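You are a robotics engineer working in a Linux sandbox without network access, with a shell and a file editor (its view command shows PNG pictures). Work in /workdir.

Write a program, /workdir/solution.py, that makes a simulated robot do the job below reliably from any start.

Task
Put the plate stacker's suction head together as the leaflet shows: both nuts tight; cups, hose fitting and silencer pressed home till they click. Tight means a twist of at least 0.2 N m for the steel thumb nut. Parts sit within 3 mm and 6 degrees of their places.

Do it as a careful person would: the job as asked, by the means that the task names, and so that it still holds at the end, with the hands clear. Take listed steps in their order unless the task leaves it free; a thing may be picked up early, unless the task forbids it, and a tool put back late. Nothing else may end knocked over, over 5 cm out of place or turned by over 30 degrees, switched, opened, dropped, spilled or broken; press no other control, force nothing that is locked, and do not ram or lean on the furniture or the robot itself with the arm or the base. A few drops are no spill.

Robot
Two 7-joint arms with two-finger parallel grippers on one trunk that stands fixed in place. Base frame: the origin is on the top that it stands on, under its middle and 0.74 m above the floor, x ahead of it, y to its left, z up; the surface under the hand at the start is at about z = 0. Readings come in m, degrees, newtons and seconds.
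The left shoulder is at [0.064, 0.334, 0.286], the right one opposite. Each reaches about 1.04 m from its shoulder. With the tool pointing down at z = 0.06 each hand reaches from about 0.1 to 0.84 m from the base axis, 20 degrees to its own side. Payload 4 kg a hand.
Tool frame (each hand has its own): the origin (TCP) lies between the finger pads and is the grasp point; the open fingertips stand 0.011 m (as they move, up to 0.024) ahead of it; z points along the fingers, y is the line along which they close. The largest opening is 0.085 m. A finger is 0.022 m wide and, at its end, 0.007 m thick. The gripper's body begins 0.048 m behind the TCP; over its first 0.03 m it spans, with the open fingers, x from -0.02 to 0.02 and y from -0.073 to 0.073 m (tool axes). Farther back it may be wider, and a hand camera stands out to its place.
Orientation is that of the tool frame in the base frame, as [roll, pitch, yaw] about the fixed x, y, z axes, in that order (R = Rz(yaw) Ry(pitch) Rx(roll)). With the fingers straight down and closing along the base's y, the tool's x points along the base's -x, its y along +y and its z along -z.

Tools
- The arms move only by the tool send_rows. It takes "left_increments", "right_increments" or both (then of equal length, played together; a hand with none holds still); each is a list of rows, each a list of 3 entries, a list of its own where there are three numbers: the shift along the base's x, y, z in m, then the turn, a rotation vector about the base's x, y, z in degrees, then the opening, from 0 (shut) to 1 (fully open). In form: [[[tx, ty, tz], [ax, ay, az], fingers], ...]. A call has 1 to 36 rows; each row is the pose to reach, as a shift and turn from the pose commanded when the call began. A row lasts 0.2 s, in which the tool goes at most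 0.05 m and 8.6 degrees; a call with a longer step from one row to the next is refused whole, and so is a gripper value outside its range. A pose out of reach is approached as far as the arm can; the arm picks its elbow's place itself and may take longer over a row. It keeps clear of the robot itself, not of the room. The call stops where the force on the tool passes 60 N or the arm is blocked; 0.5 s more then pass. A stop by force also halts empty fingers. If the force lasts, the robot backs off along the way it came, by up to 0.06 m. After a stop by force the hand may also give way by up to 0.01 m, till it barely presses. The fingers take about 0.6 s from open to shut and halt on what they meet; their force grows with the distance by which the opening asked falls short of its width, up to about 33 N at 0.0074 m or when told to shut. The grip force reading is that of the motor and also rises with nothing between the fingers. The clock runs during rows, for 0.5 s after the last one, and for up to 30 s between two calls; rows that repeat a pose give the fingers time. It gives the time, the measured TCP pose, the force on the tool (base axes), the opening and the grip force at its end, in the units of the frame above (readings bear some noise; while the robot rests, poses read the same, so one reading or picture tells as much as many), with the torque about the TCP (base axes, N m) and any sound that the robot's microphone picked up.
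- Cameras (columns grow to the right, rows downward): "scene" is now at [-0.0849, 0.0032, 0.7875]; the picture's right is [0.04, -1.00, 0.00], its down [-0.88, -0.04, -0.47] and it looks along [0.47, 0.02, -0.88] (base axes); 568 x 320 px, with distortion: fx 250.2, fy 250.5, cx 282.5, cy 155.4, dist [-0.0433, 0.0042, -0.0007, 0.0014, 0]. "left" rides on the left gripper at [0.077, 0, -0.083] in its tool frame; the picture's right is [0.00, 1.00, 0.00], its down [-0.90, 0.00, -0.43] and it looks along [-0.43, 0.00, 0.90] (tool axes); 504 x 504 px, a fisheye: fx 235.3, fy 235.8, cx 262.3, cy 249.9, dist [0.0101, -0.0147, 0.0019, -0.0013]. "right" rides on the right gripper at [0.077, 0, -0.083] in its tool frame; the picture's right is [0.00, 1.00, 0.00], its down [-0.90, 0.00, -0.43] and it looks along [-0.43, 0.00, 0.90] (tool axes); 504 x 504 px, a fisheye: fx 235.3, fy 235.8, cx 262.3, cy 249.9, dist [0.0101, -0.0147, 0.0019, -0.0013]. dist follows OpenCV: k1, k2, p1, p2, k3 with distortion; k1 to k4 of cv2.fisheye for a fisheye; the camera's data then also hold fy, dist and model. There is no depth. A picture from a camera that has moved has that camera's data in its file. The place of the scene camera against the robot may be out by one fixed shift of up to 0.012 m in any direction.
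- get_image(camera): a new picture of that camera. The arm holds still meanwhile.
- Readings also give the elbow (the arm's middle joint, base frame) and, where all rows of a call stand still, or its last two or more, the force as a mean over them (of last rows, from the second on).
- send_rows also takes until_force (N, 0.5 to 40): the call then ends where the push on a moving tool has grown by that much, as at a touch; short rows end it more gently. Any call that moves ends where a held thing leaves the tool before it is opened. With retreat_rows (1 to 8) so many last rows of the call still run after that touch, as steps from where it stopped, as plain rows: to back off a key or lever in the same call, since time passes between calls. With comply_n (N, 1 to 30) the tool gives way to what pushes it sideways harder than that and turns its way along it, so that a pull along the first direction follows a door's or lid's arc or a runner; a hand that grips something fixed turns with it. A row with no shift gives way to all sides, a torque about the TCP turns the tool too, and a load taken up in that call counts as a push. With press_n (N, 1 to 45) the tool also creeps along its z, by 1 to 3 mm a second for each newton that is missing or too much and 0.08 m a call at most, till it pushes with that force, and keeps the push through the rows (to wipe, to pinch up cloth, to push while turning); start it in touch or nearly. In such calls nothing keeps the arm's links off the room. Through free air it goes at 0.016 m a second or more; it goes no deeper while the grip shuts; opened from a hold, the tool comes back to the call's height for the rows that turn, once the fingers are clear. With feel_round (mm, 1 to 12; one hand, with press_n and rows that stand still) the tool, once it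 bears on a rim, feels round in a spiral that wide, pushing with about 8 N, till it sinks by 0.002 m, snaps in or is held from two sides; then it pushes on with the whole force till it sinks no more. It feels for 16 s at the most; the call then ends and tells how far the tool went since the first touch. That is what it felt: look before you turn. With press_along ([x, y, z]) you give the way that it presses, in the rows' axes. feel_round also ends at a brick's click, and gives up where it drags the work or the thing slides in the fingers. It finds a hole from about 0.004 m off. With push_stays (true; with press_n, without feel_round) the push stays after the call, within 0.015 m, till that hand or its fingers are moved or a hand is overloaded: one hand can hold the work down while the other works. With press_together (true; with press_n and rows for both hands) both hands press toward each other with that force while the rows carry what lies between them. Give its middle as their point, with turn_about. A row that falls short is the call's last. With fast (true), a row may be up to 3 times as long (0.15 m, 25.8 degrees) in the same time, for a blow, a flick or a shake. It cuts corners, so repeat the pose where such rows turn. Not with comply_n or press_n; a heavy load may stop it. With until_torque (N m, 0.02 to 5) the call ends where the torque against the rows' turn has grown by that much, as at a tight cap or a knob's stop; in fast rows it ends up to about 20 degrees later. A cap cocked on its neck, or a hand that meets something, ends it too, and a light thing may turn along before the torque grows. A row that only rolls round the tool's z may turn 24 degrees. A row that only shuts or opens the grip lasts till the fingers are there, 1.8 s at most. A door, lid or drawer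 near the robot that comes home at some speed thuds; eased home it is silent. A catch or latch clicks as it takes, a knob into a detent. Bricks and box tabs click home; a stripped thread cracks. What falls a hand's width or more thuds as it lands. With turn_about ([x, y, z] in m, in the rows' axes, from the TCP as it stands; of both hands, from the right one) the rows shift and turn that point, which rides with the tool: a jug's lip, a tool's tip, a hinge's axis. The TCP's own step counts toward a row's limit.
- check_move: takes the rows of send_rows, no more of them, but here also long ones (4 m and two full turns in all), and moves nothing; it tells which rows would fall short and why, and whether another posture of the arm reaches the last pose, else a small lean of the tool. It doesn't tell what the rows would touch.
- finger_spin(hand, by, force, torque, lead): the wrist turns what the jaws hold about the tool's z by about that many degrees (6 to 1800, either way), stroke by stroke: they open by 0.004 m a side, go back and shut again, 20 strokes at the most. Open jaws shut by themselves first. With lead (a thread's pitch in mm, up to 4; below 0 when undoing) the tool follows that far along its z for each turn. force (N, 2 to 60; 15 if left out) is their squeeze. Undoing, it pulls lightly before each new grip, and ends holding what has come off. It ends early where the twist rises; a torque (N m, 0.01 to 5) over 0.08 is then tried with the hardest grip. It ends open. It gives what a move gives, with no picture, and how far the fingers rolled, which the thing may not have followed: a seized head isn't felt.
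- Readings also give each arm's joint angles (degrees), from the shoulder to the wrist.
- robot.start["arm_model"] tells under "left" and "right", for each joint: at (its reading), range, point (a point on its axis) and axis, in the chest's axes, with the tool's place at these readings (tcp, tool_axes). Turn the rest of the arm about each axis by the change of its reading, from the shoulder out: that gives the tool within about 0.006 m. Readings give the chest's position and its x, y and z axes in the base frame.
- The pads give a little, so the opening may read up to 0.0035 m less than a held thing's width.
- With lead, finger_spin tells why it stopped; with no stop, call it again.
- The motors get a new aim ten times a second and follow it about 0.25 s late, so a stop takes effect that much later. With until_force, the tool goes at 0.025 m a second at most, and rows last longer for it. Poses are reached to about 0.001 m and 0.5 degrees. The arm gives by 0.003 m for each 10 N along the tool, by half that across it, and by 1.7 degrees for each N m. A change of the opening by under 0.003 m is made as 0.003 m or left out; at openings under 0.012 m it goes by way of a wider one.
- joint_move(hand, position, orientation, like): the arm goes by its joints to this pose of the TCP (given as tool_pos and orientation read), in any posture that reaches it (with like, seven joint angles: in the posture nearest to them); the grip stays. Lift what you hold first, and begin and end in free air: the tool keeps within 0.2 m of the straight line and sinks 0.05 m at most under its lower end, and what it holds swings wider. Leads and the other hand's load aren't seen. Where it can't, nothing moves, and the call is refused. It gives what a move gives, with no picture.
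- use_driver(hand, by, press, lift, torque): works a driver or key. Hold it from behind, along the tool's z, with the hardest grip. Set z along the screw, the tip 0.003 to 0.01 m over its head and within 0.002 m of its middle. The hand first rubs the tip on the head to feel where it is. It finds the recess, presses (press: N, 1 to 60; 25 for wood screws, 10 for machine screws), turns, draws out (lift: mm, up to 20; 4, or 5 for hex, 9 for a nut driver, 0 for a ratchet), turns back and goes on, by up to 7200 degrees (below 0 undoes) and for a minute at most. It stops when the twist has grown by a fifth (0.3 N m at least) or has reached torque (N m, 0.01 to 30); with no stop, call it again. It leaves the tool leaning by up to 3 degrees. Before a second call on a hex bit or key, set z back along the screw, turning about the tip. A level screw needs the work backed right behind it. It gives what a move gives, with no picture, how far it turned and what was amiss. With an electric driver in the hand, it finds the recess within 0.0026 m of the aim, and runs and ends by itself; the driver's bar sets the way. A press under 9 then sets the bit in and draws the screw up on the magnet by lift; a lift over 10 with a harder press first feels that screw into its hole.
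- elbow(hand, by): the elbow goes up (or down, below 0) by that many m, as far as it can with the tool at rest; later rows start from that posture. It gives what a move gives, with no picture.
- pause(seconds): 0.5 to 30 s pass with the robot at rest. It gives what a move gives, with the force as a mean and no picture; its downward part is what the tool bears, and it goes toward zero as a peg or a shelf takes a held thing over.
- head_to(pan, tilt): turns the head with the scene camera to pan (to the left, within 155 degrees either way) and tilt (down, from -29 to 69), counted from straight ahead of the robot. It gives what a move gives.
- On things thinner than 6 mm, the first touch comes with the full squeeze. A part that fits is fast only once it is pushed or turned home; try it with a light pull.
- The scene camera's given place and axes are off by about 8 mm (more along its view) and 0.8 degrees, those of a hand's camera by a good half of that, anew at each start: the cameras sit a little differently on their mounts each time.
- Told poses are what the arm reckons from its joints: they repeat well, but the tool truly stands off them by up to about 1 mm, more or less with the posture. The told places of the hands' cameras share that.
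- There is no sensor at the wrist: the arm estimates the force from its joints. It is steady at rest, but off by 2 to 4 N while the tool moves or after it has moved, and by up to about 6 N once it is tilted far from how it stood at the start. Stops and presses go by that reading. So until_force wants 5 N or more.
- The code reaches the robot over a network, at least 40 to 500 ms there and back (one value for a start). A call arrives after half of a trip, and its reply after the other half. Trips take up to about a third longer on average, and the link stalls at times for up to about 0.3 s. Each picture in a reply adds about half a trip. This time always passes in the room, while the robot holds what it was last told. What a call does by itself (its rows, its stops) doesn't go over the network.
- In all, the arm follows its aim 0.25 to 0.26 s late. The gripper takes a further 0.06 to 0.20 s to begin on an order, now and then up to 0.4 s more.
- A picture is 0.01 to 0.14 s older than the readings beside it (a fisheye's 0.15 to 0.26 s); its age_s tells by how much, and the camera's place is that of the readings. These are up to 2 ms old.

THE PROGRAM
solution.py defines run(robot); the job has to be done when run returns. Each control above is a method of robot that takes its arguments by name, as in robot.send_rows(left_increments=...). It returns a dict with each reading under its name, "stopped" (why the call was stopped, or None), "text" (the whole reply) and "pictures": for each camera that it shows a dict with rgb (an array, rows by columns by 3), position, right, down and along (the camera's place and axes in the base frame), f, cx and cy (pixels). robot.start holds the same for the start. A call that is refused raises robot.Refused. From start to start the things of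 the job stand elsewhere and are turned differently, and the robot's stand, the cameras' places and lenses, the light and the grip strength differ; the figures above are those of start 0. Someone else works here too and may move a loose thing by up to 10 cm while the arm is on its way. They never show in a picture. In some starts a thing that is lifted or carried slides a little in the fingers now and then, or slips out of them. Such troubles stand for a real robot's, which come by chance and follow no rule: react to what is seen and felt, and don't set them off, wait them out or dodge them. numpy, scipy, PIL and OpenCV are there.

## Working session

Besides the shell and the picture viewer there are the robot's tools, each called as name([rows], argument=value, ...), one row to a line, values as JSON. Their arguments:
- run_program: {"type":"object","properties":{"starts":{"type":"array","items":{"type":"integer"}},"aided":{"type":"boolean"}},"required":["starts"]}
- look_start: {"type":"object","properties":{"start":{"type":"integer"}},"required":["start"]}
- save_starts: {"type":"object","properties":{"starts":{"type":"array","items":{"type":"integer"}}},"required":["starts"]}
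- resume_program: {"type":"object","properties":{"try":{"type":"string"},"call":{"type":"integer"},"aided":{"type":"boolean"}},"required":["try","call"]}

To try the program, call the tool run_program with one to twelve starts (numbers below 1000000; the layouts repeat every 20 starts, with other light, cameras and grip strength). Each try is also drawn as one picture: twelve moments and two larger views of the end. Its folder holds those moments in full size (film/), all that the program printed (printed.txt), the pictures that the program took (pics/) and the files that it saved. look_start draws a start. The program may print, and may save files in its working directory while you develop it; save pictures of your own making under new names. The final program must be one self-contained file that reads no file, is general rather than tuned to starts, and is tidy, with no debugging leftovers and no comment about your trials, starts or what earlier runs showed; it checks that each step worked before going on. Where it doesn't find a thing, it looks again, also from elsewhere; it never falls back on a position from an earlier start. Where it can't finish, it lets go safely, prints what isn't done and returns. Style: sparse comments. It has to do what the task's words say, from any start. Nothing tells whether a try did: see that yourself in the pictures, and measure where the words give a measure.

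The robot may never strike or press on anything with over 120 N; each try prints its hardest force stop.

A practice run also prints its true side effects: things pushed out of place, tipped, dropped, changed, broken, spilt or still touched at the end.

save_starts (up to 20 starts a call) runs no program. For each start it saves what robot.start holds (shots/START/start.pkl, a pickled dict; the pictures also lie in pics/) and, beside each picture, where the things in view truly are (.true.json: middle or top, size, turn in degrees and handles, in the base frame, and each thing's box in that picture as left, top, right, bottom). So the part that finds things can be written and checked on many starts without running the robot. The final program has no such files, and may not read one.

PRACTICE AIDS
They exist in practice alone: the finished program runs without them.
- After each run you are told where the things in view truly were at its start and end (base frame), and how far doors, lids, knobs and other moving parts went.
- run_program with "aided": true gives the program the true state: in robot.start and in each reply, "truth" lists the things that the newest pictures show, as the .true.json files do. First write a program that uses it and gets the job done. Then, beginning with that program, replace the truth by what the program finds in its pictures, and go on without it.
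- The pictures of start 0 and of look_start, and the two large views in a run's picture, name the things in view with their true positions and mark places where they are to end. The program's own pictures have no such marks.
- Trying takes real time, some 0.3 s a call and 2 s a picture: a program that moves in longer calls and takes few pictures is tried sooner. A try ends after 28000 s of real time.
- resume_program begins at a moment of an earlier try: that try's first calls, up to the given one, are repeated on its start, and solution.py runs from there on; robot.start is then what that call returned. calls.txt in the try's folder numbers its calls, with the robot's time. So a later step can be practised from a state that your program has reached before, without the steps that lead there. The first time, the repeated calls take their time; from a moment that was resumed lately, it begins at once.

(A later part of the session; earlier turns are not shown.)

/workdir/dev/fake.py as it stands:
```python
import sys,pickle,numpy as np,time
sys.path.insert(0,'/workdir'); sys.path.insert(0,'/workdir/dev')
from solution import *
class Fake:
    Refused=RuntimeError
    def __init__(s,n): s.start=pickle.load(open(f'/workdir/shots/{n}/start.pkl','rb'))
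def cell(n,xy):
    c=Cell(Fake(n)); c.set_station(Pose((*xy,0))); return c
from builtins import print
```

```bash
cd /workdir && cat src/i_steps.py
```

```text
# ---------------------------------------------------------------- the steps of the leaflet

class Seat:
    """Where a part goes, in the station's frame.

    Its foot passes the height rim, comes to rest at stop when it is lowered, and is at home at foot.
    """

    def __init__(self, kind, place, rim, foot, stop=None):
        self.kind, self.home = kind, Pose((*place, foot), about_z(90))
        self.pose = Pose((*place, stop or foot), about_z(90))
        self.depth = rim - self.pose.p[2]
        self.rise = self.depth + 0.03


SEATS = [
    Seat(FILTER, (0, 0), BAR_TOP, 0.028),
    *[Seat(BUSH, place, BAR_TOP, 0.029) for place in BORES],
    *[Seat(STEM, place, 0.061, 0.035) for place in BORES],
    Seat(PLATE, (0, 0), 0.1, PLATE_SEAT),
    *[Seat(NUT, place, STUD_TOP, PLATE_TOP, 0.08) for place in STUDS],
    *[Seat(CUP, place, 0.1, 0.091) for place in BORES],
    Seat(FITTING, AIR_IN, BAR_TOP, 0.0395),
    Seat(SILENCER, EXHAUST, BAR_TOP, 0.0395),
]
CLICKING = (CUP, FITTING, SILENCER)
PITCH = 1.25
TWIST = 0.45
PLAY = 0.0035
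TRIES = 20
PROBES = sorted(((1.4 * (a + b % 2 / 2) * MM, 1.2 * b * MM) for a in range(-4, 5) for b in range(-2, 3)),
                key=lambda probe: np.hypot(probe[0] / 2, probe[1]))[1:25]


class Job(Cell):
    """Takes the parts to their seats one by one, and sorts out what goes wrong on the way."""

    def __init__(self, robot):
        super().__init__(robot)
        self.taken_at, self.attempt, self.doubt = None, Pose(), False

    def begin(self):
        for _ in range(3):
            try:
                return self.survey()
            except Trouble as trouble:
                print(f'survey: {trouble}')
                self.recover()
        raise Trouble('the station could not be measured')

    def fit(self, seat):
        near, self.failed, self.cleared, self.doubt = self.station(seat.pose.p), [], [], False
        if seat.kind is PLATE:
            self.plate.fixed, self.shadow = False, []
        for _ in range(TRIES):
            try:
                plan = self.approach(seat, near)
                near = plan.place.part.p
                if plan.aim == 'drag':
                    self.drag(plan)
                    continue
                self.grip(plan, seat.kind)
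                if plan.aim == 'seat':
                    return self.insert(plan, seat)
                self.set_down(plan.arm, plan.place)
                self.doubt = False
            except Trouble as trouble:
                print(f'{seat.kind.name}: {trouble}')
                self.failed.append(self.attempt)
                near = next((arm.pose.p for arm in self.arms if not arm.parked), near)
                self.recover()
                if self.dropped_in(seat, near):
                    return None
        raise Trouble(f'the {seat.kind.name} could not be fitted')

    def recover(self):
        """Lifts the hand clear and puts back what it still holds."""
        self.views = []
        for arm in self.arms:
            with contextlib.suppress(Trouble):
                if not arm.parked:
                    arm.rise(0.04)
                if arm.held:
                    self.set_down(arm, self.taken_at)
            with contextlib.suppress(Trouble):
                if arm.held:
                    arm.descend(arm.goal.shifted(-arm.goal.p[2] * EZ), 6)
                    self.release(arm, arm.width + 0.008 + 2 * arm.held.kind.give)

    def dropped_in(self, seat, near):
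        """Looks over the place of a mishap; where the part is in its seat all the same, it is finished there."""
        part = Part(seat.kind, self.station * seat.home, True)
        view = np.linalg.norm((near - part.middle)[:2]) < 0.06 and self.look_at(part.pose.p, 0.22)
        for z in np.arange(0, seat.pose.p[2] - seat.home.p[2] + 0.001, 0.0035) if view else ():
            if shows_at(view, Part(seat.kind, part.pose.shifted(z * EZ)), self.scenery(self.loose())):
                self.parts = [p for p in self.parts if p.fixed or np.linalg.norm((p.middle - part.middle)[:2]) > 0.012]
                try:
                    if seat.kind is NUT:
                        self.retighten(part, z)
                    self.push_home(part)
                    return True
                except Trouble as trouble:
                    print(f'{seat.kind.name}: {trouble}')
                    self.recover()
                    break
        self.scan(seat.kind, near * (1, 1, 0), 0.25)
        return False

    def choose(self, seat, near):
        """A part for the seat and a plan for it. One that does not stand as it should is examined first."""
        self.attempt = Pose()
        for part in self.candidates(seat.kind, near):
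            self.attempt = Pose(part.middle)
            plan = (part.sure or part.upright and not self.failed) and Planner(self, part).best(seat)
            if not plan and not part.racked:
                part = self.examine(part)
                plan = part and part.kind is seat.kind and Planner(self, part).best(seat)
            if plan:
                return plan, part
        raise Trouble('none was found that can be taken')

    def measured(self, kind, place):
        part = min(self.loose(kind), key=lambda part: np.linalg.norm(part.middle - place), default=None)
        if not part or np.linalg.norm(part.middle - place) > 0.025:
            raise Trouble('it is not where it was seen')
        measure(self.views, part, [other for other in self.loose() if other is not part], self.scenery([part]))
        part.askew |= self.doubt
        return part

    def hover(self, arm, stance):
        self.attempt = stance.tool
        if not arm.held and arm.width > stance.opening + 0.003:
            arm.set_width(stance.opening)
        self.travel(arm, stance.q)
        if not arm.held and arm.width < stance.opening - 0.001:
            arm.set_width(stance.opening)

    def approach(self, seat, near):
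        """Goes over a part, measures it from close by and plans anew."""
        plan, part = self.choose(seat, near)
        for _ in range(3):
            arm = plan.arm
            self.hover(arm, plan.pick)
            self.observe(self.look(arm))
            part = self.measured(seat.kind, part.middle)
            plan = Planner(self, part).best(seat)
            if not plan:
                self.parts.remove(part)
                raise Trouble('there is no way to take it')
            if plan.arm is arm and np.abs(plan.pick.q - arm.q).max() < 0.6:
                break
        self.hover(plan.arm, plan.pick)
        self.parts.remove(part)
        return plan

    def drag(self, plan):
        arm, start, end = plan.arm, plan.pick.tool, plan.place.tool
        arm.line(start.shifted(0.03 * EZ), 0.012)
        if abs(arm.descend(start.shifted(-0.007 * EZ)) - 0.005) > 0.004:
            raise Trouble('the fingertips did not meet its top')
        end = Pose(np.r_[end.p[:2], arm.pose.p[2] - 0.0015], end.R)
        arm.line(end.shifted((start.p - end.p) * (1, 1, 0)))
        arm.line(end, 0.004, until_force=25)
        arm.rise(HOVER)
        self.views = []

    def grip(self, plan, kind):
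        arm, stance, grasp = plan.arm, plan.pick, plan.grasp
        arm.line(stance.tool.shifted(0.03 * EZ), 0.012)
        if arm.descend(stance.tool, 10) > 0.002:
            raise Trouble('the fingers met something on the way down')
        arm.line(stance.tool, hold=1)
        arm.set_width(0)
        if not 0.75 * grasp.width - 0.002 - kind.give < arm.width < grasp.width + 0.003:
            arm.set_width(stance.opening)
            raise Trouble('the fingers did not close on it')
        arm.held, self.taken_at = Part(kind, grasp.tool.inv()), stance
        arm.rise(HOVER)

    def release(self, arm, opening):
        arm.held = None
        arm.set_width(opening)
        arm.rise(HOVER)

    def set_down(self, arm, stance):
        part = Part(arm.held.kind, stance.tool * arm.held.pose)
        part.sure = arm.held.sure or part.kind is STEM and part.upright
        self.hover(arm, stance)
        arm.line(stance.tool.shifted(0.03 * EZ), 0.012)
        arm.descend(stance.tool.shifted(-0.002 * EZ), 6)
        self.release(arm, stance.opening)
        self.parts.append(part)
        self.views = []

    def insert(self, plan, seat):
        arm, kind, short = plan.arm, seat.kind, plan.grasp.short
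        self.hover(arm, plan.place)
        view = self.look(arm)
        view.robot += [shape.placed(arm.pose) for shape in arm.held.shapes()]
        tool = plan.place.tool.shifted(bar_offset(view, self.station, self.scenery()))
        arm.snapped = False
        left = self.lower(arm, tool, seat.depth - short)
        for force in (12, 18, 24, 30) if kind in CLICKING and not short else ():
            if not arm.snapped:
                arm.press(force)
        if kind is NUT:
            self.tighten(arm)
        self.release(arm, plan.place.opening)
        part = Part(kind, self.station * seat.home, True)
        seen = shows_at(self.look(arm), part, self.scenery())
        if seen and (arm.snapped if kind in CLICKING else left < PLAY):
            part.fixed = True
            self.parts.append(part)
        else:
            self.push_home(part, arm.snapped)

    def lower(self, arm, tool, depth):
        """Lowers the held part; where it bears early it is lifted and tried a little aside. Returns what is left of the way."""
        kind, across = arm.held.kind, unit(tool.R[:, 1] * (1, 1, 0))
        beyond = 0.0055 if kind is NUT else 0.002
        spot = centre = tool.shifted(-beyond * EZ)
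        arm.line(tool.shifted((depth + 0.012) * EZ), 0.01, hold=1)
        left, lowest, probes = arm.descend(spot) - beyond, depth, PROBES
        while left > PLAY and not arm.snapped and (kind is PLATE or depth - left < 0.008):
            if left < lowest - 0.004:
                centre, lowest, probes = spot, left, PROBES
            arm.rise(0.003 if probes else depth)
            if not probes:
                self.doubt = True
                raise Trouble('it did not go in')
            (a, b), *probes = probes
            spot = centre.shifted(a * np.cross(across, EZ) + b * across)
            arm.line(Pose(np.r_[spot.p[:2], arm.goal.p[2]], tool.R), hold=1)
            left = arm.descend(spot, step=0.0015) - beyond
        if left < -PLAY:
            arm.rise(depth + 0.01)
            arm.held = Part(kind, arm.held.pose * Pose(kind.length * EZ, DOWN), True)
            raise Trouble('it is upside down and finds no thread')
        return 0.0 if arm.snapped else left

    def tighten(self, arm):
        """Spins the nut down till the twist has risen twice running. The hand creeps, so it is set back between calls."""
        place, rises = arm.pose.p - 0.001 * EZ, 0
        arm.held = None
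        for _ in range(12):
            reply = arm.call('finger_spin', None, hand=arm.side, by=720, lead=PITCH, torque=TWIST)
            rises = rises + 1 if 'twist' in str(reply['stopped']) else 0
            arm.set_width(NUT.width + 0.012)
            if rises == 2:
                return
            place[2] = max(PLATE_TOP + 0.0055 + fingertip(NUT.width), place[2] - abs(reply['fingers rolled']) / 360 * PITCH * MM)
            arm.line(Pose(place, turn(np.cross(arm.pose.axis, -EZ)) @ arm.pose.R), 0.004)
        raise Trouble('it does not get tight')

    def retighten(self, part, height):
        """Tries a nut on its stud with a light pull and tightens it; one that comes up is listed as loose."""
        arm, stance = self.over(part, Grasp(tool_at(attitude(), 0.006, NUT.width, 0, 0), NUT.width), 0.006)
        if arm.descend(stance.tool) > 0.002:
            raise Trouble('the fingers met something on the way down')
        arm.set_width(0)
        holds = arm.line(stance.tool.shifted(0.007 * EZ), 0.001, until_force=10)['stopped']
        arm.descend(stance.tool)
        if not holds:
            self.release(arm, stance.opening)
            part.pose, self.doubt = part.pose.shifted(height * EZ), True
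            self.parts.append(part)
            raise Trouble('it is not on the thread')
        self.tighten(arm)
        arm.rise(HOVER)

    def over(self, part, grasp, margin):
        """Brings a hand close over a part in its seat."""
        arm, stance = best_hand(self, free_stances(grasp, rolled(part.kind, part.pose), self.scenery(), (margin,)))
        if not stance:
            raise Trouble('its top is out of reach')
        self.hover(arm, stance)
        arm.line(stance.tool.shifted(0.03 * EZ), 0.012)
        return arm, stance

    def push_home(self, part, clicked=False):
        """Presses on the top of a part in its seat with the shut fingers, and feels whether it is at its height."""
        arm, stance = self.over(part, Grasp(tool_at(attitude(), part.kind.length, 0.0, 0, 0), 0.0), 0.0)
        arm.snapped = clicked or part.kind not in CLICKING
        height = arm.descend(stance.tool.shifted(-0.006 * EZ)) - 0.006
        for force in (14, 22, 30, 38):
            if -PLAY < height and (not arm.snapped or height > 0.002 and force < 20):
                arm.press(force)
                height = arm.pose.p[2] - stance.tool.p[2]
        arm.rise(HOVER + max(0.0, -height))
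        if height < -PLAY:
            raise Trouble('it is not in its seat')
        self.parts.append(part)
        if height > 0.0025 or not arm.snapped and height > 0.0008:
            part.pose = part.pose.shifted(height * EZ)
            raise Trouble('it does not go home')
        part.fixed = True


def run(robot):
    job, left = Job(robot), list(SEATS)
    try:
        job.begin()
        while left:
            job.fit(left[0])
            left.pop(0)
    except Trouble as trouble:
        print(f'Stopped: {trouble}.')
        job.recover()
    for arm in job.arms:
        with contextlib.suppress(Trouble):
            job.park(arm)
    print('Not done: ' + ', '.join(seat.kind.name for seat in left) + '.' if left else 'The suction head is assembled.')
```

```bash
cd /workdir && cat dev/t_ex3.py dev/t_ex4.py dev/t_ex5.py dev/par.sh dev/cs.py dev/ed.py; ls /tmp/cases | wc -l; ls runs | tail -30
```

```text
"""scrutinise on all cases."""
import sys; sys.path.insert(0,'/workdir/dev')
from cs import *
part_i,parts_n=int(sys.argv[1]),int(sys.argv[2]); good=n=0
for i,f in enumerate(sorted(glob.glob(f'/tmp/cases/{sys.argv[3] if len(sys.argv)>3 else "0*"}.pkl'))):
    if i%parts_n!=part_i: continue
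    g=pickle.load(open(f,'rb')); g['id']=f[11:-4]; kind=K[g['name']]
    if g['plain'] and kind is NUT and i%4>1: continue
    job,views=setup(g); 
    if kind is PLATE: job.shadow=[]
    fx=job.scenery(job.loose()); others=job.loose(); views=views[:3]
    for v in views: appraise(v,fx,True)
    s=Part(kind,Pose(g['c']+(0.002,-0.002,0)-kind.length/2*EZ)); kinds=[k for k in ALIKE[kind] if k is kind or sum(p.kind is k and p.fixed for p in job.parts)<STOCK[k]]
    t0=time.time(); p=scrutinise(views,s,kinds,fx,others); n+=1
    t=min(g['tilt'],180-g['tilt']) if kind is PLATE else g['tilt']
    if p and p.kind is kind and abs(angle(p.pose.axis,EZ)-t)<(3 if kind is PLATE else 9) and np.linalg.norm(p.middle-g['c'])<0.0025: good+=1; continue
    print(g['id'],g['run'],g['name'],round(g['tilt']),np.round(g['local']*1e3),len(views),'->',p and (p.kind.name,round(angle(p.pose.axis,EZ)),np.round((p.middle-g['c'])*1e3,1),p.askew),round(time.time()-t0))
print(good,n)
import sys; sys.path.insert(0,'/workdir/dev')
from cs import *
import solution as S
ims=[]
for id in sys.argv[1:]:
    g=pickle.load(open(f'/tmp/cases/{id}.pkl','rb')); kind=K[g['name']]; job,views=setup(g)
    if kind is PLATE: job.shadow=[]
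    fx=job.scenery(job.loose()); others=job.loose(); views=views[:3]
    for v in views: appraise(v,fx,True)
    s=Part(kind,Pose(g['c']+(0.002,-0.002,0)-kind.length/2*EZ)); kinds=[k for k in ALIKE[kind] if k is kind or sum(p.kind is k and p.fixed for p in job.parts)<STOCK[k]]
    H=[]; _r=S.refine
    def rf(vs,p,shapes,*a):
        r=_r(vs,p,shapes,*a); taken={v:covered(v,others) for v in views}
        col=support(vs,p.kind,p.pose,np.zeros((1,3)),taken)[0]; gap=clearance(shapes,p.surface(0.004)[None])[0]
        H.append((col*r**1.5*np.exp(min(gap+.0015,0)/.006),p,r,col,col/sum(len(paint(v,p.kind,p.pose)[0]) for v in vs),gap)); return r
    S.refine=rf; scrutinise(views,s,kinds,fx,others); S.refine=_r
    print(id,g['name'],round(g['tilt']),g['pics'],[(p.kind.name,np.round(job.station.local(p.middle)*1e3).tolist()) for p in others if np.linalg.norm(p.middle-g['c'])<0.08]); H.sort(key=lambda h:-h[0])
    near=min((h for h in H if h[1].kind is kind),key=lambda h: np.linalg.norm(h[1].middle-g['c'])*1e3+abs(angle(h[1].pose.axis,EZ)-g['tilt'])/4)
    for m,p,r,col,mean,gap in H[:2]+[near]: print('   ',p.kind.name,'askew' if p.askew else '',round(angle(p.pose.axis,EZ)),np.round((p.middle-g['c'])*1e3,1),'share %.2f col %.0f mean %.2f gap %.1f'%(r,col,mean,gap*1e3))
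    sc=1 if kind is PLATE else 3
    ims+=[cut(overlay(v,[H[0][1]],sc),v,g['c'],sc,130) for v in views]+[np.zeros((260,260,3),np.uint8)]*(3-len(views))
save(ims,6)
"""scrutinise on given pictures: RUN KIND x y z(mm, station) pic pic pic"""
import sys; sys.path.insert(0,'/workdir/dev')
from cs import *
import solution as S
run=sys.argv[1]; kind=K[sys.argv[2]]; ks=keep(run); ims=[]
for spec in sys.argv[3:]:
    pics=list(map(int,spec.split(','))); k=ks[pics[0]]; job=job_of(run,k); views=[view_of(ks[n]) for n in pics]
    T=[t for n in pics for t in ks[n]['truth'] if kind.name in t['name']]; v=views[0]
    t=min(T,key=lambda t:np.linalg.norm(np.cross(t['centre']-v.cam.p,v.cam.axis))); c=np.array(t['centre'])
    job.parts=[p for p in job.parts if p.fixed or np.linalg.norm(p.middle-c)>0.025]
    fx=job.scenery(job.loose()); others=job.loose()
    for v in views: appraise(v,fx,True)
    s=Part(kind,Pose(c+(0.002,-0.002,0)-kind.length/2*EZ)); H=[]; _r=S.refine
    def rf(vs,p,shapes,*a):
        r=_r(vs,p,shapes,*a); taken={v:covered(v,others) for v in views}
        col=support(vs,p.kind,p.pose,np.zeros((1,3)),taken)[0]; gap=clearance(shapes,p.surface(0.004)[None])[0]
        H.append((col*r*np.exp(min(gap+.0015,0)/.006),p,r,col,col/sum(len(paint(v,p.kind,p.pose)[0]) for v in vs),gap)); return r
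    S.refine=rf; res=scrutinise(views,s,[kind],fx,others); S.refine=_r
    print(spec,'truth tilt',t['tilt'],np.round(job.station.local(c)*1e3),'result',bool(res)); H.sort(key=lambda h:-h[0])
    near=min(H,key=lambda h: np.linalg.norm(h[1].middle-c)*1e3+abs(angle(h[1].pose.axis,EZ)-t['tilt'])/4)
    for m,p,r,col,mean,gap in H[:3]+[near]: print('   ',p.kind.name,'askew' if p.askew else '',round(angle(p.pose.axis,EZ)),np.round((p.middle-c)*1e3,1),'share %.2f col %.0f mean %.2f gap %.1f'%(r,col,mean,gap*1e3))
    sc=1 if kind is PLATE else 3
    ims+=[cut(overlay(v,[res or near[1]],sc),v,c,sc,130) for v in views]
    for v in views:
        g=np.float32(v.gain); best=g[1:].argmax(0)+1; pal=np.array([(0,0,0),(200,200,200),(90,90,160),(255,255,0),(255,160,0),(160,80,0),(0,0,255),(255,0,0)],np.uint8)
        m=pal[best]*np.clip(g[1:].max(0)/2,0,1)[...,None]; ims.append(cut(cv2.resize(np.uint8(m),None,fx=sc,fy=sc,interpolation=0),v,c,sc,130))
save(ims,6)
#!/bin/bash
# usage: par.sh script.py "a b c" "d e f"
export OMP_NUM_THREADS=1
python $1 $2 > /tmp/a.txt 2>&1 &
python $1 $3 > /tmp/b.txt 2>&1
wait; cat /tmp/a.txt /tmp/b.txt
import sys,glob; sys.path.insert(0,'/workdir/dev')
from kp import *
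def cases(test=lambda g: True, pat='*'):
    for f in sorted(glob.glob(f'/tmp/cases/{pat}.pkl')):
        g=pickle.load(open(f,'rb')); g['id']=f[11:-4]
        if test(g): yield g
def setup(g):
    k=g['ks'][0]; job=job_of(g['run'],k); job.parts=[p for p in job.parts if p.fixed and np.linalg.norm(p.middle-g['c'])>0.008 or not p.fixed and np.linalg.norm(p.middle-g['c'])>0.03]
    return job,[view_of(k) for k in g['ks']]
def sub(path, old, new, count=1):
    path='/workdir/src/'+path if '/' not in path else path
    s=open(path).read()
    assert old in s, (path, old[:60])
    open(path,'w').write(s.replace(old,new,count))
def between(path, a, b, new):
    path='/workdir/src/'+path if '/' not in path else path
    s=open(path).read(); i=s.index(a); j=s.index(b,i) if b else len(s)
    open(path,'w').write(s[:i]+new+s[j:])
372
020_start2
020_start3
020_start5
020_start6
020_start7
020_start8
021_start0
021_start1
021_start10
021_start11
021_start13
021_start15
021_start18
021_start2
021_start4
021_start5
021_start7
021_start9
022_start100
022_start101
022_start103
022_start104
022_start105
022_start107
022_start109
022_start111
022_start112
022_start115
022_start116
022_start119
```

```bash
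cd /workdir && cat dev/cases2.py dev/log_main.py dev/drop_main.py dev/brief.py
```

```text
"""Cases from the real examinations of a run."""
import sys,glob,re; sys.path.insert(0,'/workdir/dev')
from kp import *
i=0
for f in sorted(glob.glob(f'/workdir/runs/{sys.argv[1]}_start*/keep.pkl')):
    run=f.split('/')[-2]; ks=keep(run); pics=[]
    for l in open(f.replace('keep.pkl','log.txt')):
        m=re.match(r'  c\d+ pic (\d+)',l)
        if m: pics.append(int(m[1]))
        m=re.match(r'   examined ([a-z ]+) (\[.*?\]) -> (.*)',l)
        if not m: continue
        ch=pics[-3:]; k=ks[ch[0]]; st=Pose(*k['station']); v=view_of(k); s=np.array(eval(m[2]))*MM+st.p
        T=[t for n in ch for t in ks[n]['truth'] or [] if K.get(t['name'].replace('steel ','')) in ALIKE[K[m[1]]] and not any(fx and np.linalg.norm(Pose(p,R)(K[nm].length/2*EZ)-t['centre'])<0.004 for nm,p,R,fx in k['parts'])]
        t=min(T,key=lambda t:np.linalg.norm(t['centre']-s),default=None)
        if t is None or np.linalg.norm(t['centre']-s)>0.035: g=dict(run=run,name=m[1],c=s,tilt=-1,phantom=True)
        else: g=dict(run=run,name=t['name'].replace('steel ',''),c=np.array(t['centre']),tilt=t['tilt'],phantom=False)
        g.update(local=st.local(g['c']),plain=False,ks=[ks[n] for n in ch],pics=ch,said=m[3]); pickle.dump(g,open(f'/tmp/cases/{sys.argv[1]}_{i:03d}.pkl','wb'))
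        r=re.search(r"\('([a-z ]+)', (\[.*?\]), 'tilt', (\d+)",m[3])
        ok=(not r) if g['phantom'] else bool(r) and r[1]==g['name'] and np.linalg.norm(np.array(eval(r[2]))*MM+st.p-g['c'])<0.0025 and abs(int(r[3])-g['tilt'])<9
        if not ok: print(i,run,ch,'PHANTOM' if g['phantom'] else '',g['name'],g['tilt'],np.round(g['local']*1e3),'|',m[3][:130].replace('truth-belief','T'))
        i+=1
    del ks
print(i)


NAMES = {'hose fitting': FITTING, 'dust filter': FILTER, 'guide bush': BUSH, 'plunger stem': STEM, 'steel thumb nut': NUT, 'suction cup': CUP, 'keeper plate': PLATE, 'silencer': SILENCER}
import time as _t, pickle as _p, builtins as _b, traceback as _tb
_log = []
def L(*a): _log.append(' '.join(str(x) for x in a))
def print(*a): L('!!', *a); _short.append(' '.join(str(x) for x in a))
_short = []
def mm(v): return np.round(np.asarray(v) * 1e3, 1).tolist()
_S = dict(n=0, truth=None, pics=0, keep=[])
def _wrap(owner, name, after):
    f = owner[name] if isinstance(owner, dict) else getattr(owner, name)
    def g(*a, **k):
        r = f(*a, **k); after(r, *a, **k); return r
    if isinstance(owner, dict): owner[name] = g
    else: setattr(owner, name, g)
def _call(r, arm, control, aim, **k):
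    _S['n'] += 1
    extra = {x: str(r[x])[-150:].split('; the commanded')[0].replace('the force on the tool changed by as much as was asked', 'F') if x != 'stopped' else str(r[x]).split('; the commanded')[0].replace('the force on the tool changed by as much as was asked', 'F')[:200] for x in r if not x.startswith(('stops so', 'stopped ', 'left_', 'right_', 'chest', 'head')) and x not in ('pictures', 'truth', 'text', 't') and 'joints allow' not in x and r[x]}
    opts = {x: v for x, v in k.items() if x not in ('hand', 'position', 'orientation', 'like', 'press_along') and 'increments' not in x}
    if control != 'joint_move' or extra:
        L(f"  c{_S['n']} t{r['t']:.0f} {arm.side[0]} {control[:9]} {opts or ''} p{mm(arm.pose.p - _S['job'].station.p) if _S['job'].station else ''} F{arm.force.round(0).tolist()} w{arm.width * 1e3:.1f}", extra or '')
_wrap(Arm, 'call', _call)
class _Cap(BaseException): pass
CAP = 3000
_acall = Arm.call
def _acall2(arm, control, aim, **k):
    if arm.reply['t'] > CAP: raise _Cap()
    try: return _acall(arm, control, aim, **k)
    except Refusal as e:
        L('  refused', arm.side, str(e)[:230], np.degrees(arm.q).round().tolist(), np.round(k.get('like', [])).tolist()); raise
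Arm.call = _acall2
def _near(kind, p):
    t = [x for x in _S['truth'] or [] if NAMES.get(x['name']) is kind]
    if not t: return ''
    x = min(t, key=lambda x: np.linalg.norm(p - x['centre']))
    return f"truth-belief {mm(x['centre'] - p)} tilt {x['tilt']}"
def _look(v, job, arm):
    L(f"  c{_S['n']} pic {_S['pics']} {arm.side}")
    if arm.held:
        p = Part(arm.held.kind, arm.pose * arm.held.pose); L('   in hand', _near(p.kind, p.middle))
    _S['keep'].append(dict(picture=_S['picture'], truth=_S['truth'], pic=_S['pics'], cam=(v.cam.p, v.cam.R), tool=(v.tool.p, v.tool.R), width=v.width,
        robot=[(s.pose.p, s.pose.R, s.half, s.round) for s in v.robot], held=arm.held and (arm.held.kind.name, arm.held.pose.p, arm.held.pose.R),
        station=job.station and (job.station.p, job.station.R), seat=_S.get('seat'), leaflet=[(s.pose.p, s.pose.R, s.half) for s in job.leaflet], mishaps=len(job.failed), n=_S['n'], parts=[(p.kind.name, p.pose.p, p.pose.R, p.fixed) for p in job.parts]))
_wrap(Cell, 'look', _look)
_wrap(globals(), 'measure', lambda r, views, part, *a: L('   measured', part.kind.name, mm(part.middle - _S['job'].station.p), 'tilt', round(angle(part.pose.axis, EZ)), 'share', round(r, 2), 'askew' * bool(part.askew), _near(part.kind, part.middle)))
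_wrap(Planner, 'best', lambda r, planner, seat: L('   plan', r and f"{r.arm.side} {r.aim} tilt {angle(r.grasp.tool.axis, -EZ):.0f} short {r.grasp.short * 1e3:.1f} low {r.grasp.low * 1e3:.1f} open {r.pick.opening * 1e3:.0f} cost {r.cost:.1f}" + (f' onward {r.onward:.1f} to {mm(r.place.part.p - planner.cell.station.p)} {r.place.part.axis.round(1)}' if r.aim != 'seat' else '')))
_wrap(globals(), 'bar_offset', lambda r, *a: np.abs(r).max() > 0.001 and L('   bar offset', mm(r)))
def _shows(r, view, part, shapes):
    t = Part(part.kind, part.pose); share = refine([view], t, shapes, np.r_[0.0007, 0.0007, 0.002, np.radians([1, 1, 0.3])], (2.5, 1.5))
    if r or abs(part.middle[2] - 0.0385) > 0.001: L('   shows', r, round(share, 2), mm(t.middle - part.middle), _near(part.kind, part.middle))
_wrap(globals(), 'shows_at', _shows)
_wrap(Cell, 'examine', lambda r, job, s: L('   examined', s.kind.name, mm(s.middle - job.station.p), '->', r and (r.kind.name, mm(r.middle - job.station.p), 'tilt', round(angle(r.pose.axis, EZ)), 'askew' * bool(r.askew)), _near((r or s).kind, (r or s).middle)))
_wrap(Cell, 'scan', lambda r, job, kind, p, *a: L('   scanned', mm(p - job.station.p), [(q.kind.name[-4:], np.round(mm(q.middle - job.station.p)).tolist()) for q in job.loose(kind)]))
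_wrap(Job, 'lower', lambda r, *a: L('   left', mm(r)))
_wrap(Job, 'survey', lambda r, job: L('station', mm(job.station.p), [mm(a.bias) for a in job.arms], collections.Counter(p.kind.name for p in job.parts)))
_fit = Job.fit
def _fit2(job, seat):
    _S['seat'] = SEATS.index(seat); L('==', seat.kind.name, mm(seat.pose.p), 'cpu', round(_t.process_time())); return _fit(job, seat)
Job.fit = _fit2
_init = Job.__init__
def _init2(job, robot):
    _S['job'] = job; _init(job, robot)
Job.__init__ = _init2
_run = run
def run(robot):
    class Proxy:
        def __getattr__(s, k): return getattr(robot, k)
        def get_image(s, camera):
            r = robot.get_image(camera=camera); _S['n'] += 1; _S['pics'] += 1
            _S['truth'], _S['picture'] = r.get('truth'), r['pictures'][camera]; return r
    t = _t.time()
    try: _run(Proxy())
    except _Cap: print('DEV TIME CAP')
    except Exception: print(_tb.format_exc())
    finally:
        open('log.txt', 'w').write('\n'.join(_log) + '\n')
        for k in _S['keep']: k['picture'] = {a: b for a, b in k['picture'].items()}
        _p.dump(_S['keep'], open('keep.pkl', 'wb'))
        _b.print('\n'.join(_short[-_S.get('tail', 8):]), '| t', round(max(a.reply['t'] for a in _S['job'].arms)), 'calls', _S['n'], 'real', round(_t.time() - t), 'cpu', round(_t.process_time()))


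CAP = 4500
TRIES = 7
_S['tail'] = 2
SALT = 2
_P = {FILTER: .9, BUSH: .22, STEM: .4, PLATE: .45, NUT: .6, CUP: .25, FITTING: .6, SILENCER: .6}
_P_OFF = 0.15
_grip = Job.grip
def _grip2(job, plan, kind):
    _grip(job, plan, kind)
    rng, arm = _S['rng'], plan.arm
    if _S.pop('drop', False):
        u = rng.uniform(-0.5, 1.05)
        if u > 0:
            if not job.other(arm).parked: job.park(job.other(arm))
            way = [arm.q] + job.waypoints(arm, plan.place.q)
            s = min(u, 1) * (len(way) - 1); i = min(int(s), len(way) - 2)
            try: job.follow(arm, way[i] + (s - i) * (way[i + 1] - way[i]))
            except Trouble:
                if not arm.held: raise
        L('## DROP', kind.name, round(u, 2), mm(arm.pose.p - job.station.p))
        arm.held = None
        arm.set_width(arm.width + 0.012 + 2 * kind.give); arm.set_width(0)
        raise Trouble('it slipped out of the fingers')
Job.grip = _grip2
_lower = Job.lower
def _lower2(job, arm, tool, depth):
    rng = _S['rng']
    if rng.random() < _P_OFF:
        y = unit(tool.R[:, 1] * (1, 1, 0)); a, b = rng.uniform(-3.5, 3.5), rng.uniform(-1, 1)
        L('## OFF', round(a, 1), round(b, 1)); tool = tool.shifted(MM * (a * np.cross(y, EZ) + b * y))
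    return _lower(job, arm, tool, depth)
Job.lower = _lower2
_fit3 = Job.fit
def _fit4(job, seat):
    if 'rng' not in _S: _S['rng'] = np.random.default_rng([SALT, int(abs(job.station.p.sum()) * 1e7)])
    _S['drop'] = _S['rng'].random() < _P[seat.kind]
    _S['looks'] = 0
    try: _fit3(job, seat)
    except (Trouble, _GiveUp) as t:
        L('## FAILED', seat.kind.name); _S.setdefault('lost', []).append(seat.kind.name)
        if seat.kind in (BUSH, PLATE): raise Trouble('DEV lost')
        job.recover()
Job.fit = _fit4
_scan = Job.scan
def _scan2(job, *a, **k):
    if job.failed:
        _S['looks'] += 1
        if _S['looks'] > 16: raise _GiveUp()
    return _scan(job, *a, **k)
Job.scan = _scan2
class _GiveUp(BaseException): pass
_run3 = run
def run(robot):
    _run3(robot); _b.print('lost', _S.get('lost'))
import sys,re
f=sys.argv[1]; a=sys.argv[2] if len(sys.argv)>2 else 'station'; n=int(sys.argv[3]) if len(sys.argv)>3 else 400
L=open(f'/workdir/runs/{f}/log.txt').read().split('\n'); i=next(k for k,l in enumerate(L) if re.search(a,l)); out=[]; last=''
for l in L[i:]:
    if re.match(r'  c\d+ t\d+ . send_rows  p.* w[\d.]+ $',l) or ' pic ' in l: continue
    if "'until_force': 10" in l and 'stopped' not in l: continue
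    if l.startswith('   plan') and l[:32]==last: continue
    if l.startswith('   plan'): last=l[:32]
    if l.startswith('=='): last=''
    l=l.replace('truth-belief','T').replace('send_rows ','').replace("'stopped': ",'').replace(' (right hand)','').replace(' (left hand)','').replace('stopped in ','').replace(', ',' ').replace('.0 ',' ').replace('.0]',']').replace("'",'')
    out.append(l[:170].strip())
print('\n'.join(out[:n]))
```

```bash
cd /workdir && python dev/brief.py 022_start103 '== dust' 70
```

```text
== dust filter [0 0 28] cpu 28
plan left seat tilt 0 short 0 low 27 open 36 cost 0.7
measured dust filter [-124.1 -55.8 18.8] tilt 1 share 0.84  T [1.7 -0.7 0.2] tilt 0
## DROP dust filter 1.05 [0.2 0.1 133.4]
!! dust filter: it slipped out of the fingers
shows True 0.47 [-0.3 0.4 -0.6] T [-0.3 -6.5 14] tilt 60
c61 t150 l {until_force: 8} p[0.2 -0.5 98] F[1 -0 0] w0 {row 12: F}
c62 t151 l {press_n: 14} p[0.1 -4 96.9] F[1 -2 13] w0
!! dust filter: it does not go home
scanned [0.1 0.1 0] [(lter [0 0 54])]
!! dust filter: it is not where it was seen
shows False 0.27 [-0.2 -0.1 -0.6] T [0.7 -6.5 14] tilt 68
examined dust filter [-0 -3.8 63.6] -> None T [0.7 -2.6 -2.6] tilt 68
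scanned [-0.5 0.1 0] []
examined dust filter [5.3 -18.8 70.9] -> None T [-4.6 12.3 -9.9] tilt 68
scanned [-0.5 0.1 0] []
scanned [-1.3 100 0] []
scanned [1.3 -100 0] []
scanned [-141.2 98.2 0] []
scanned [-138.7 -101.7 0] []
scanned [148.7 101.9 0] []
scanned [151.2 -98.1 0] []
scanned [-3.8 300 0] []
scanned [3.8 -300 0] []
scanned [-301.2 96.2 0] []
examined dust filter [-41.1 -251.1 30.9] -> None T [41.8 244.7 30.1] tilt 68
scanned [-298.7 -103.8 0] []
scanned [298.7 103.8 0] []
scanned [301.2 -96.2 0] []
scanned [-143.8 298.2 0] []
## FAILED dust filter
== guide bush [17 36 29] cpu 60
plan right seat tilt 30 short 0.8 low 23.4 open 36 cost 2.7
measured guide bush [47.7 123.8 23.9] tilt 0 share 0.68  T [0 -0.3 0.1] tilt 0
plan right seat tilt 0 short 0 low 24.5 open 36 cost 1.2
measured guide bush [47.1 124.1 24.1] tilt 0 share 0.75  T [0.6 -0.5 -0.1] tilt 0
plan right seat tilt 15 short 1.4 low 22.8 open 36 cost 1.7
measured guide bush [47.3 123.8 24.2] tilt 0 share 0.78  T [0.4 -0.3 -0.2] tilt 0
## DROP guide bush -0.47 [45.5 123.6 107.1]
!! guide bush: it slipped out of the fingers
scanned [45.6 123.7 0] [(bush [-137 162 16]) (bush [-123 62 16]) (bush [143 104 16]) (bush [57 190 10])]
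examined guide bush [-122.4 62.3 16] -> (guide bush [-122.4 62.3 16] tilt 0 ) T [1.1 -0.8 -0] tilt 0
plan right seat tilt 0 short 0 low 24.5 open 36 cost 0.1
measured guide bush [-122.3 61.6 15.8] tilt 1 share 0.84  T [0.9 -0.1 0.2] tilt 0
in hand T [0.7 0.1 0.1] tilt 1
c173 t370 r {until_force: 8} p[17 36.1 77.9] F[0 0 1] w20.3 {row 13: F}
left 1.0
shows True 0.89 [0.6 -0.4 -1.1] T [1.1 -0.7 0] tilt 0
== guide bush [17 -36 29] cpu 73
plan right seat tilt 0 short 0 low 24.5 open 36 cost 0.1
measured guide bush [143.1 103.9 15.8] tilt 0 share 0.85  T [0.6 -0.3 0.2] tilt 0
## DROP guide bush -0.02 [142.7 104.7 99]
!! guide bush: it slipped out of the fingers
scanned [142.6 103.7 0] [(bush [-137 162 16]) (bush [57 189 10]) (bush [141 103 16])]
examined guide bush [142 102.7 15.8] -> (guide bush [142 102.7 15.8] tilt 0 ) T [0.7 -0.2 0.2] tilt 0
measured guide bush [141.7 103.3 15.6] tilt 0 share 0.86  T [1 -0.8 0.4] tilt 0
in hand T [1 -0.2 0.6] tilt 0
c211 t424 r {until_force: 8} p[17.8 -36.8 98.7] F[0 -2 2] w22 {row 7: F}
c214 t427 r {until_force: 8} p[19.4 -34.8 100.2] F[1 1 1] w22 {row 4: F}
c217 t430 r {until_force: 8} p[16.2 -36.8 98.9] F[-0 0 2] w22 {row 6: F}
c220 t434 r {until_force: 8} p[17.8 -33.8 100.2] F[-1 -0 -1] w22 {row 5: F}
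c223 t437 r {until_force: 8} p[17.7 -36.6 98.4] F[-0 1 -1] w22 {row 7: F}
c226 t440 r {until_force: 8} p[17.8 -35.9 99.1] F[-1 -2 2] w22 {row 5: F}
c229 t444 r {until_force: 8} p[16.7 -36.7 97.3] F[0 1 1] w22 {row 6: F}
c232 t447 r {until_force: 8} p[19.9 -35.5 99.5] F[-1 1 -0] w22 {row 4: F}
c235 t451 r {until_force: 8} p[15.4 -35.2 99.8] F[-0 2 -0] w22 {row 5: F}
c238 t454 r {until_force: 8} p[19.3 -34.9 99.1] F[-0 -0 2] w22 {row 5: F}
c241 t458 r {until_force: 8} p[19.7 -37.5 96.8] F[-1 1 -0] w22 {row 7: F}
c244 t461 r {until_force: 8} p[17.1 -35.1 100.4] F[0 0 0] w22 {row 4: F}
c247 t464 r {until_force: 8} p[14.2 -35.9 99.8] F[-0 -0 1] w22 {row 4: F}
```

```bash
cd /workdir && cat dev/kp.py; grep -n "no clear way" runs/022_*/log.txt
```

```text
import sys; sys.path.insert(0,'/workdir/dev')
from fake import *
K={k.name:k for k in (FILTER,BUSH,STEM,NUT,CUP,FITTING,SILENCER,PLATE)}
def keep(run): return {k['pic']:k for k in pickle.load(open(f'/workdir/runs/{run}/keep.pkl','rb'))}
def view_of(k):
    w=View(k['picture'],Pose(*k['cam']),Pose(*k['tool']),k['width'],[Shape(Pose(p,R),h,round=r) for p,R,h,r in k['robot']]); w.raw=k['picture']['rgb']; w.truth=k['truth']; return w
def leaflet_of(run,c):
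    import os
    f=f'/tmp/cases/leaflet_{run}.p'
    if not os.path.exists(f):
        ks=keep(run); lf=find_leaflet([appraise(view_of(ks[n]),c.fixtures) for n in [n for n in sorted(ks) if n>=10 and not ks[n]['held']][:30]],c.station); pickle.dump((lf.p,lf.R),open(f,'wb'))
    return leaflet_shapes(Pose(*pickle.load(open(f,'rb'))))
def job_of(run,k):
    c=Job(Fake(int(run.split('start')[1])%20)); c.set_station(Pose(*k['station'])); c.leaflet=[Shape(Pose(p,R),h,PAPER,pad=0.006) for p,R,h in k['leaflet']] if 'leaflet' in k else leaflet_of(run,c)
    if (k.get('seat') or 0)<9: c.shadow=[PLATE_SHADOW.placed(c.station)]
    for n,p,R,f in k['parts']:
        c.parts.append(Part(K[n],Pose(p,R))); c.parts[-1].fixed=f
    for a in c.arms:
        a.q=np.radians([85*np.sign(a.chain.foot[1])*a.chain.signs[0],0,0,100,0,80,0]); a.told=a.aim=a.chain.pose(a.q); a.parked=True
    return c
def overlay(w,parts,scale=1,colour=(0,255,0),im=None,shapes=()):
    im=cv2.resize(np.ascontiguousarray(w.raw),None,fx=scale,fy=scale,interpolation=cv2.INTER_CUBIC) if im is None else im
    for p in parts:
        pts,_=part_edges(w,p.kind,p.pose,shapes)
        for u in w.project(p.pose(pts)): cv2.circle(im,tuple(int(a) for a in (u+.5)*scale),1,colour,-1)
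    return im
def cut(im,w,point,scale,half):
    u=((w.project(point)+.5)*scale).astype(int); im=np.pad(im,((half,half),(half,half),(0,0))); return im[u[1]:u[1]+2*half,u[0]:u[0]+2*half][::-1,::-1]
def save(ims,cols):
    from PIL import Image
    ims=list(ims); ims+=[ims[0]*0]*(-len(ims)%cols)
    Image.fromarray(np.vstack([np.hstack(ims[i:i+cols]) for i in range(0,len(ims),cols)])).save('/tmp/m.png')
runs/022_start107/log.txt:434:!! thumb nut: there is no clear way for the left arm
runs/022_start107/log.txt:475:!! thumb nut: there is no clear way for the left arm
runs/022_start112/log.txt:55:!! dust filter: there is no clear way for the left arm
```

```bash
cd /workdir && sed -n 405,500p runs/022_start107/log.txt | cut -c1-200 | grep -v "send_rows  p.* $" ; echo ------; sed -n 30,75p runs/022_start112/log.txt | cut -c1-200
```

```text
  c469 pic 86 left
   scanned [100.6, 259.6, 0.0] [('late', [101.0, 256.0, 15.0]), ('late', [99.0, 268.0, 3.0])]
  c471 pic 87 left
  c473 pic 88 left
  c475 pic 89 left
   examined keeper plate [100.5, 260.1, 15.3] -> ('keeper plate', [100.5, 260.1, 15.3], 'tilt', 0, '') truth-belief [-0.7, -0.3, -0.3] tilt 0
   plan left seat tilt 0 short 0.0 low 1.0 open 70 cost 1.2
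  c478 pic 90 left
   measured keeper plate [100.3, 260.1, 15.0] tilt 0 share 0.96  truth-belief [-0.5, -0.3, 0.0] tilt 0
   plan left seat tilt 0 short 0.0 low 1.0 open 70 cost 0.7
  c481 t1130 l send_rows {'until_force': 10} p[99.8, 260.2, 32.8] F[2.0, -2.0, 2.0] w70.4 
  c487 pic 91 left
   in hand truth-belief [-0.2, 0.1, -0.2] tilt 0
  c489 t1145 l send_rows {'until_force': 8} p[-0.5, -1.0, 87.8] F[2.0, -0.0, 2.0] w56.0 
   left 0.7
  c492 pic 92 left
   shows True 0.91 [-0.5, -1.1, -0.6] truth-belief [-1.2, -1.2, -0.0] tilt 0
== thumb nut [0.0, 78.0, 80.0] cpu 156
   plan left seat tilt 0 short 0.0 low 4.5 open 39 cost 2.5
!! thumb nut: there is no clear way for the left arm
  c497 pic 93 left
  c499 pic 94 left
  c504 pic 95 right
  c506 pic 96 right
   examined thumb nut [25.2, -100.4, 84.7] -> None truth-belief [-224.4, 111.2, -76.7] tilt 0
  c508 pic 97 right
  c510 pic 98 right
  c512 pic 99 right
   examined thumb nut [25.9, 64.7, 65.0] -> None truth-belief [-225.1, -54.0, -57.0] tilt 0
   scanned [0.1, -0.9, 0.0] [(' nut', [-199.0, 10.0, 8.0])]
  c514 pic 100 right
  c519 pic 101 right
  c521 pic 102 right
   examined thumb nut [-198.2, 10.6, 7.2] -> ('thumb nut', [-198.2, 10.6, 7.2], 'tilt', 0, '') truth-belief [-1.0, 0.2, 0.8] tilt 0
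   plan left seat tilt 0 short 0.0 low 4.5 open 39 cost 2.2
  c529 pic 103 left
   measured thumb nut [-198.8, 10.0, 7.4] tilt 0 share 0.9  truth-belief [-0.5, 0.8, 0.6] tilt 0
   plan left seat tilt 0 short 0.0 low 4.5 open 39 cost 1.6
  c532 t1260 l send_rows {'until_force': 10} p[-198.9, 10.0, 27.6] F[1.0, -2.0, -0.0] w39.2 
## DROP thumb nut -0.44 [-198.7, 10.2, 78.6]
!! thumb nut: it slipped out of the fingers
  c541 pic 104 left
   scanned [-198.9, 10.2, 0.0] [(' nut', [-198.0, 10.0, 8.0])]
  c543 pic 105 left
  c548 pic 106 left
  c550 pic 107 left
   examined thumb nut [-198.6, 10.4, 7.8] -> ('thumb nut', [-198.6, 10.4, 7.8], 'tilt', 0, '') truth-belief [-0.7, 0.4, 0.2] tilt 0
   plan left seat tilt 0 short 0.0 low 4.5 open 39 cost 2.3
!! thumb nut: there is no clear way for the left arm
  c556 pic 108 left
   scanned [-176.7, 46.2, 0.0] [(' nut', [-199.0, 10.0, 8.0])]
   plan left seat tilt 0 short 0.0 low 4.5 open 39 cost 3.3
  c560 pic 109 left
   measured thumb nut [-198.5, 10.4, 7.8] tilt 0 share 0.92  truth-belief [-0.7, 0.4, 0.2] tilt 0
   plan left seat tilt 0 short 0.0 low 4.5 open 39 cost 3.1
  c563 t1340 l send_rows {'until_force': 10} p[-198.4, 10.7, 28.6] F[1.0, 0.0, -1.0] w38.8 
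  c569 pic 110 left
   in hand truth-belief [-0.6, -0.7, 0.2] tilt 1
  c571 t1355 l send_rows {'until_force': 8} p[0.5, 77.9, 108.7] F[1.0, -1.0, 0.0] w24.0 {'stopped': 'stopped in row 8 (left hand): F'}
   left 0.7
  c572 t1413 l finger_sp {'by': 720, 'lead': 1.25, 'torque': 0.45} p[0.2, 77.4, 106.5] F[1.0, -1.0, 1.0] w36.0 {'fingers rolled': '720.0', 'strokes': '6'}
  c575 t1475 l finger_sp {'by': 720, 'lead': 1.25, 'torque': 0.45} p[-0.2, 77.8, 104.3] F[1.0, -2.0, -1.0] w36.0 {'fingers rolled': '720.0', 'strokes': '6'}
------
  c46 t105 r send_rows  p[-93.3, -51.6, 119.5] F[0.0, 0.0, -0.0] w33.5 
  c47 t106 r send_rows  p[-93.3, -51.6, 119.5] F[0.0, 0.0, -0.0] w0.0 
!! dust filter: it slipped out of the fingers
  c48 t108 r send_rows  p[-94.0, -51.6, 159.8] F[0.0, 0.0, 0.0] w0.0 
  c50 t110 r send_rows  p[-118.9, -66.0, 170.0] F[1.0, 0.0, 1.0] w85.3 
  c51 pic 11 right
   scanned [-93.3, -51.6, 0.0] []
  c53 pic 12 right
   scanned [-93.3, -51.6, 0.0] []
  c55 pic 13 right
   scanned [-139.4, -100.8, 0.0] []
  c57 pic 14 right
   scanned [0.6, -100.0, 0.0] []
  c59 pic 15 right
   scanned [-140.6, 99.2, 0.0] []
  c61 pic 16 right
   scanned [-0.6, 100.0, 0.0] []
  c63 pic 17 right
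  c65 pic 18 right
  c70 pic 19 right
  c76 pic 20 left
   examined dust filter [-343.6, -161.4, 10.8] -> ('dust filter', [-343.8, -161.4, 11.4], 'tilt', 91, 'askew') truth-belief [0.1, 0.3, -0.4] tilt 90
   scanned [-299.4, -101.7, 0.0] [('lter', [-344.0, -161.0, 11.0])]
   plan left stage tilt 90 short 0.0 low 20.5 open 36 cost 1.5 onward 3.8 to [-159.8, 65.6, 11.0] [ 0.5 -0.9  0. ]
  c77 t172 l send_rows  p[-310.0, -142.7, 95.4] F[-2.0, 0.0, -0.0] w36.4 
!! dust filter: there is no clear way for the left arm
  c78 t174 l send_rows  p[-310.1, -142.3, 135.4] F[2.0, -1.0, 2.0] w36.4 
  c80 t185 l send_rows  p[-237.8, -101.2, 148.1] F[-1.0, -0.0, -1.0] w85.3 
  c81 pic 21 left
   scanned [-310.0, -142.7, 0.0] [('lter', [-344.0, -161.0, 11.0])]
   plan left stage tilt 90 short 0.0 low 20.5 open 36 cost 1.3 onward 3.4 to [-159.8, 65.6, 11.0] [ 0.5 -0.9  0. ]
  c82 t192 l send_rows  p[-237.8, -101.2, 148.2] F[-1.0, -0.0, -1.0] w36.4 
  c84 pic 22 left
   measured dust filter [-343.6, -162.7, 8.4] tilt 91 share 0.79 askew truth-belief [-0.1, 1.6, 2.6] tilt 90
   plan left stage tilt 90 short 0.0 low 20.5 open 36 cost 1.2 onward 3.3 to [-159.8, 65.6, 11.0] [ 0.5 -0.9  0. ]
  c86 t201 l send_rows  p[-340.5, -174.8, 56.4] F[0.0, 2.0, 0.0] w36.4 
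  c87 t203 l send_rows {'until_force': 10} p[-340.8, -174.9, 26.1] F[-0.0, -1.0, 0.0] w36.4 
  c88 t204 l send_rows  p[-340.7, -175.1, 26.6] F[-0.0, -1.0, 0.0] w36.4 
  c89 t206 l send_rows  p[-340.7, -175.1, 26.5] F[-0.0, -1.0, 0.0] w20.8 
  c90 t207 l send_rows  p[-340.4, -175.5, 77.0] F[1.0, 1.0, -0.0] w20.8 
  c93 t213 l send_rows  p[-144.0, 38.4, 58.5] F[-1.0, 2.0, 0.0] w20.8 
  c94 t216 l send_rows {'until_force': 6} p[-144.6, 38.6, 27.0] F[1.0, 1.0, 0.0] w20.8 
  c95 t217 l send_rows  p[-143.6, 38.5, 26.9] F[2.0, 1.0, -1.0] w28.3 
  c96 t219 l send_rows  p[-144.0, 38.5, 77.9] F[1.0, -2.0, 1.0] w28.3 
  c98 t223 l send_rows  p[-105.9, 24.0, 126.1] F[-0.0, 1.0, 1.0] w84.8 
  c99 pic 23 left
```

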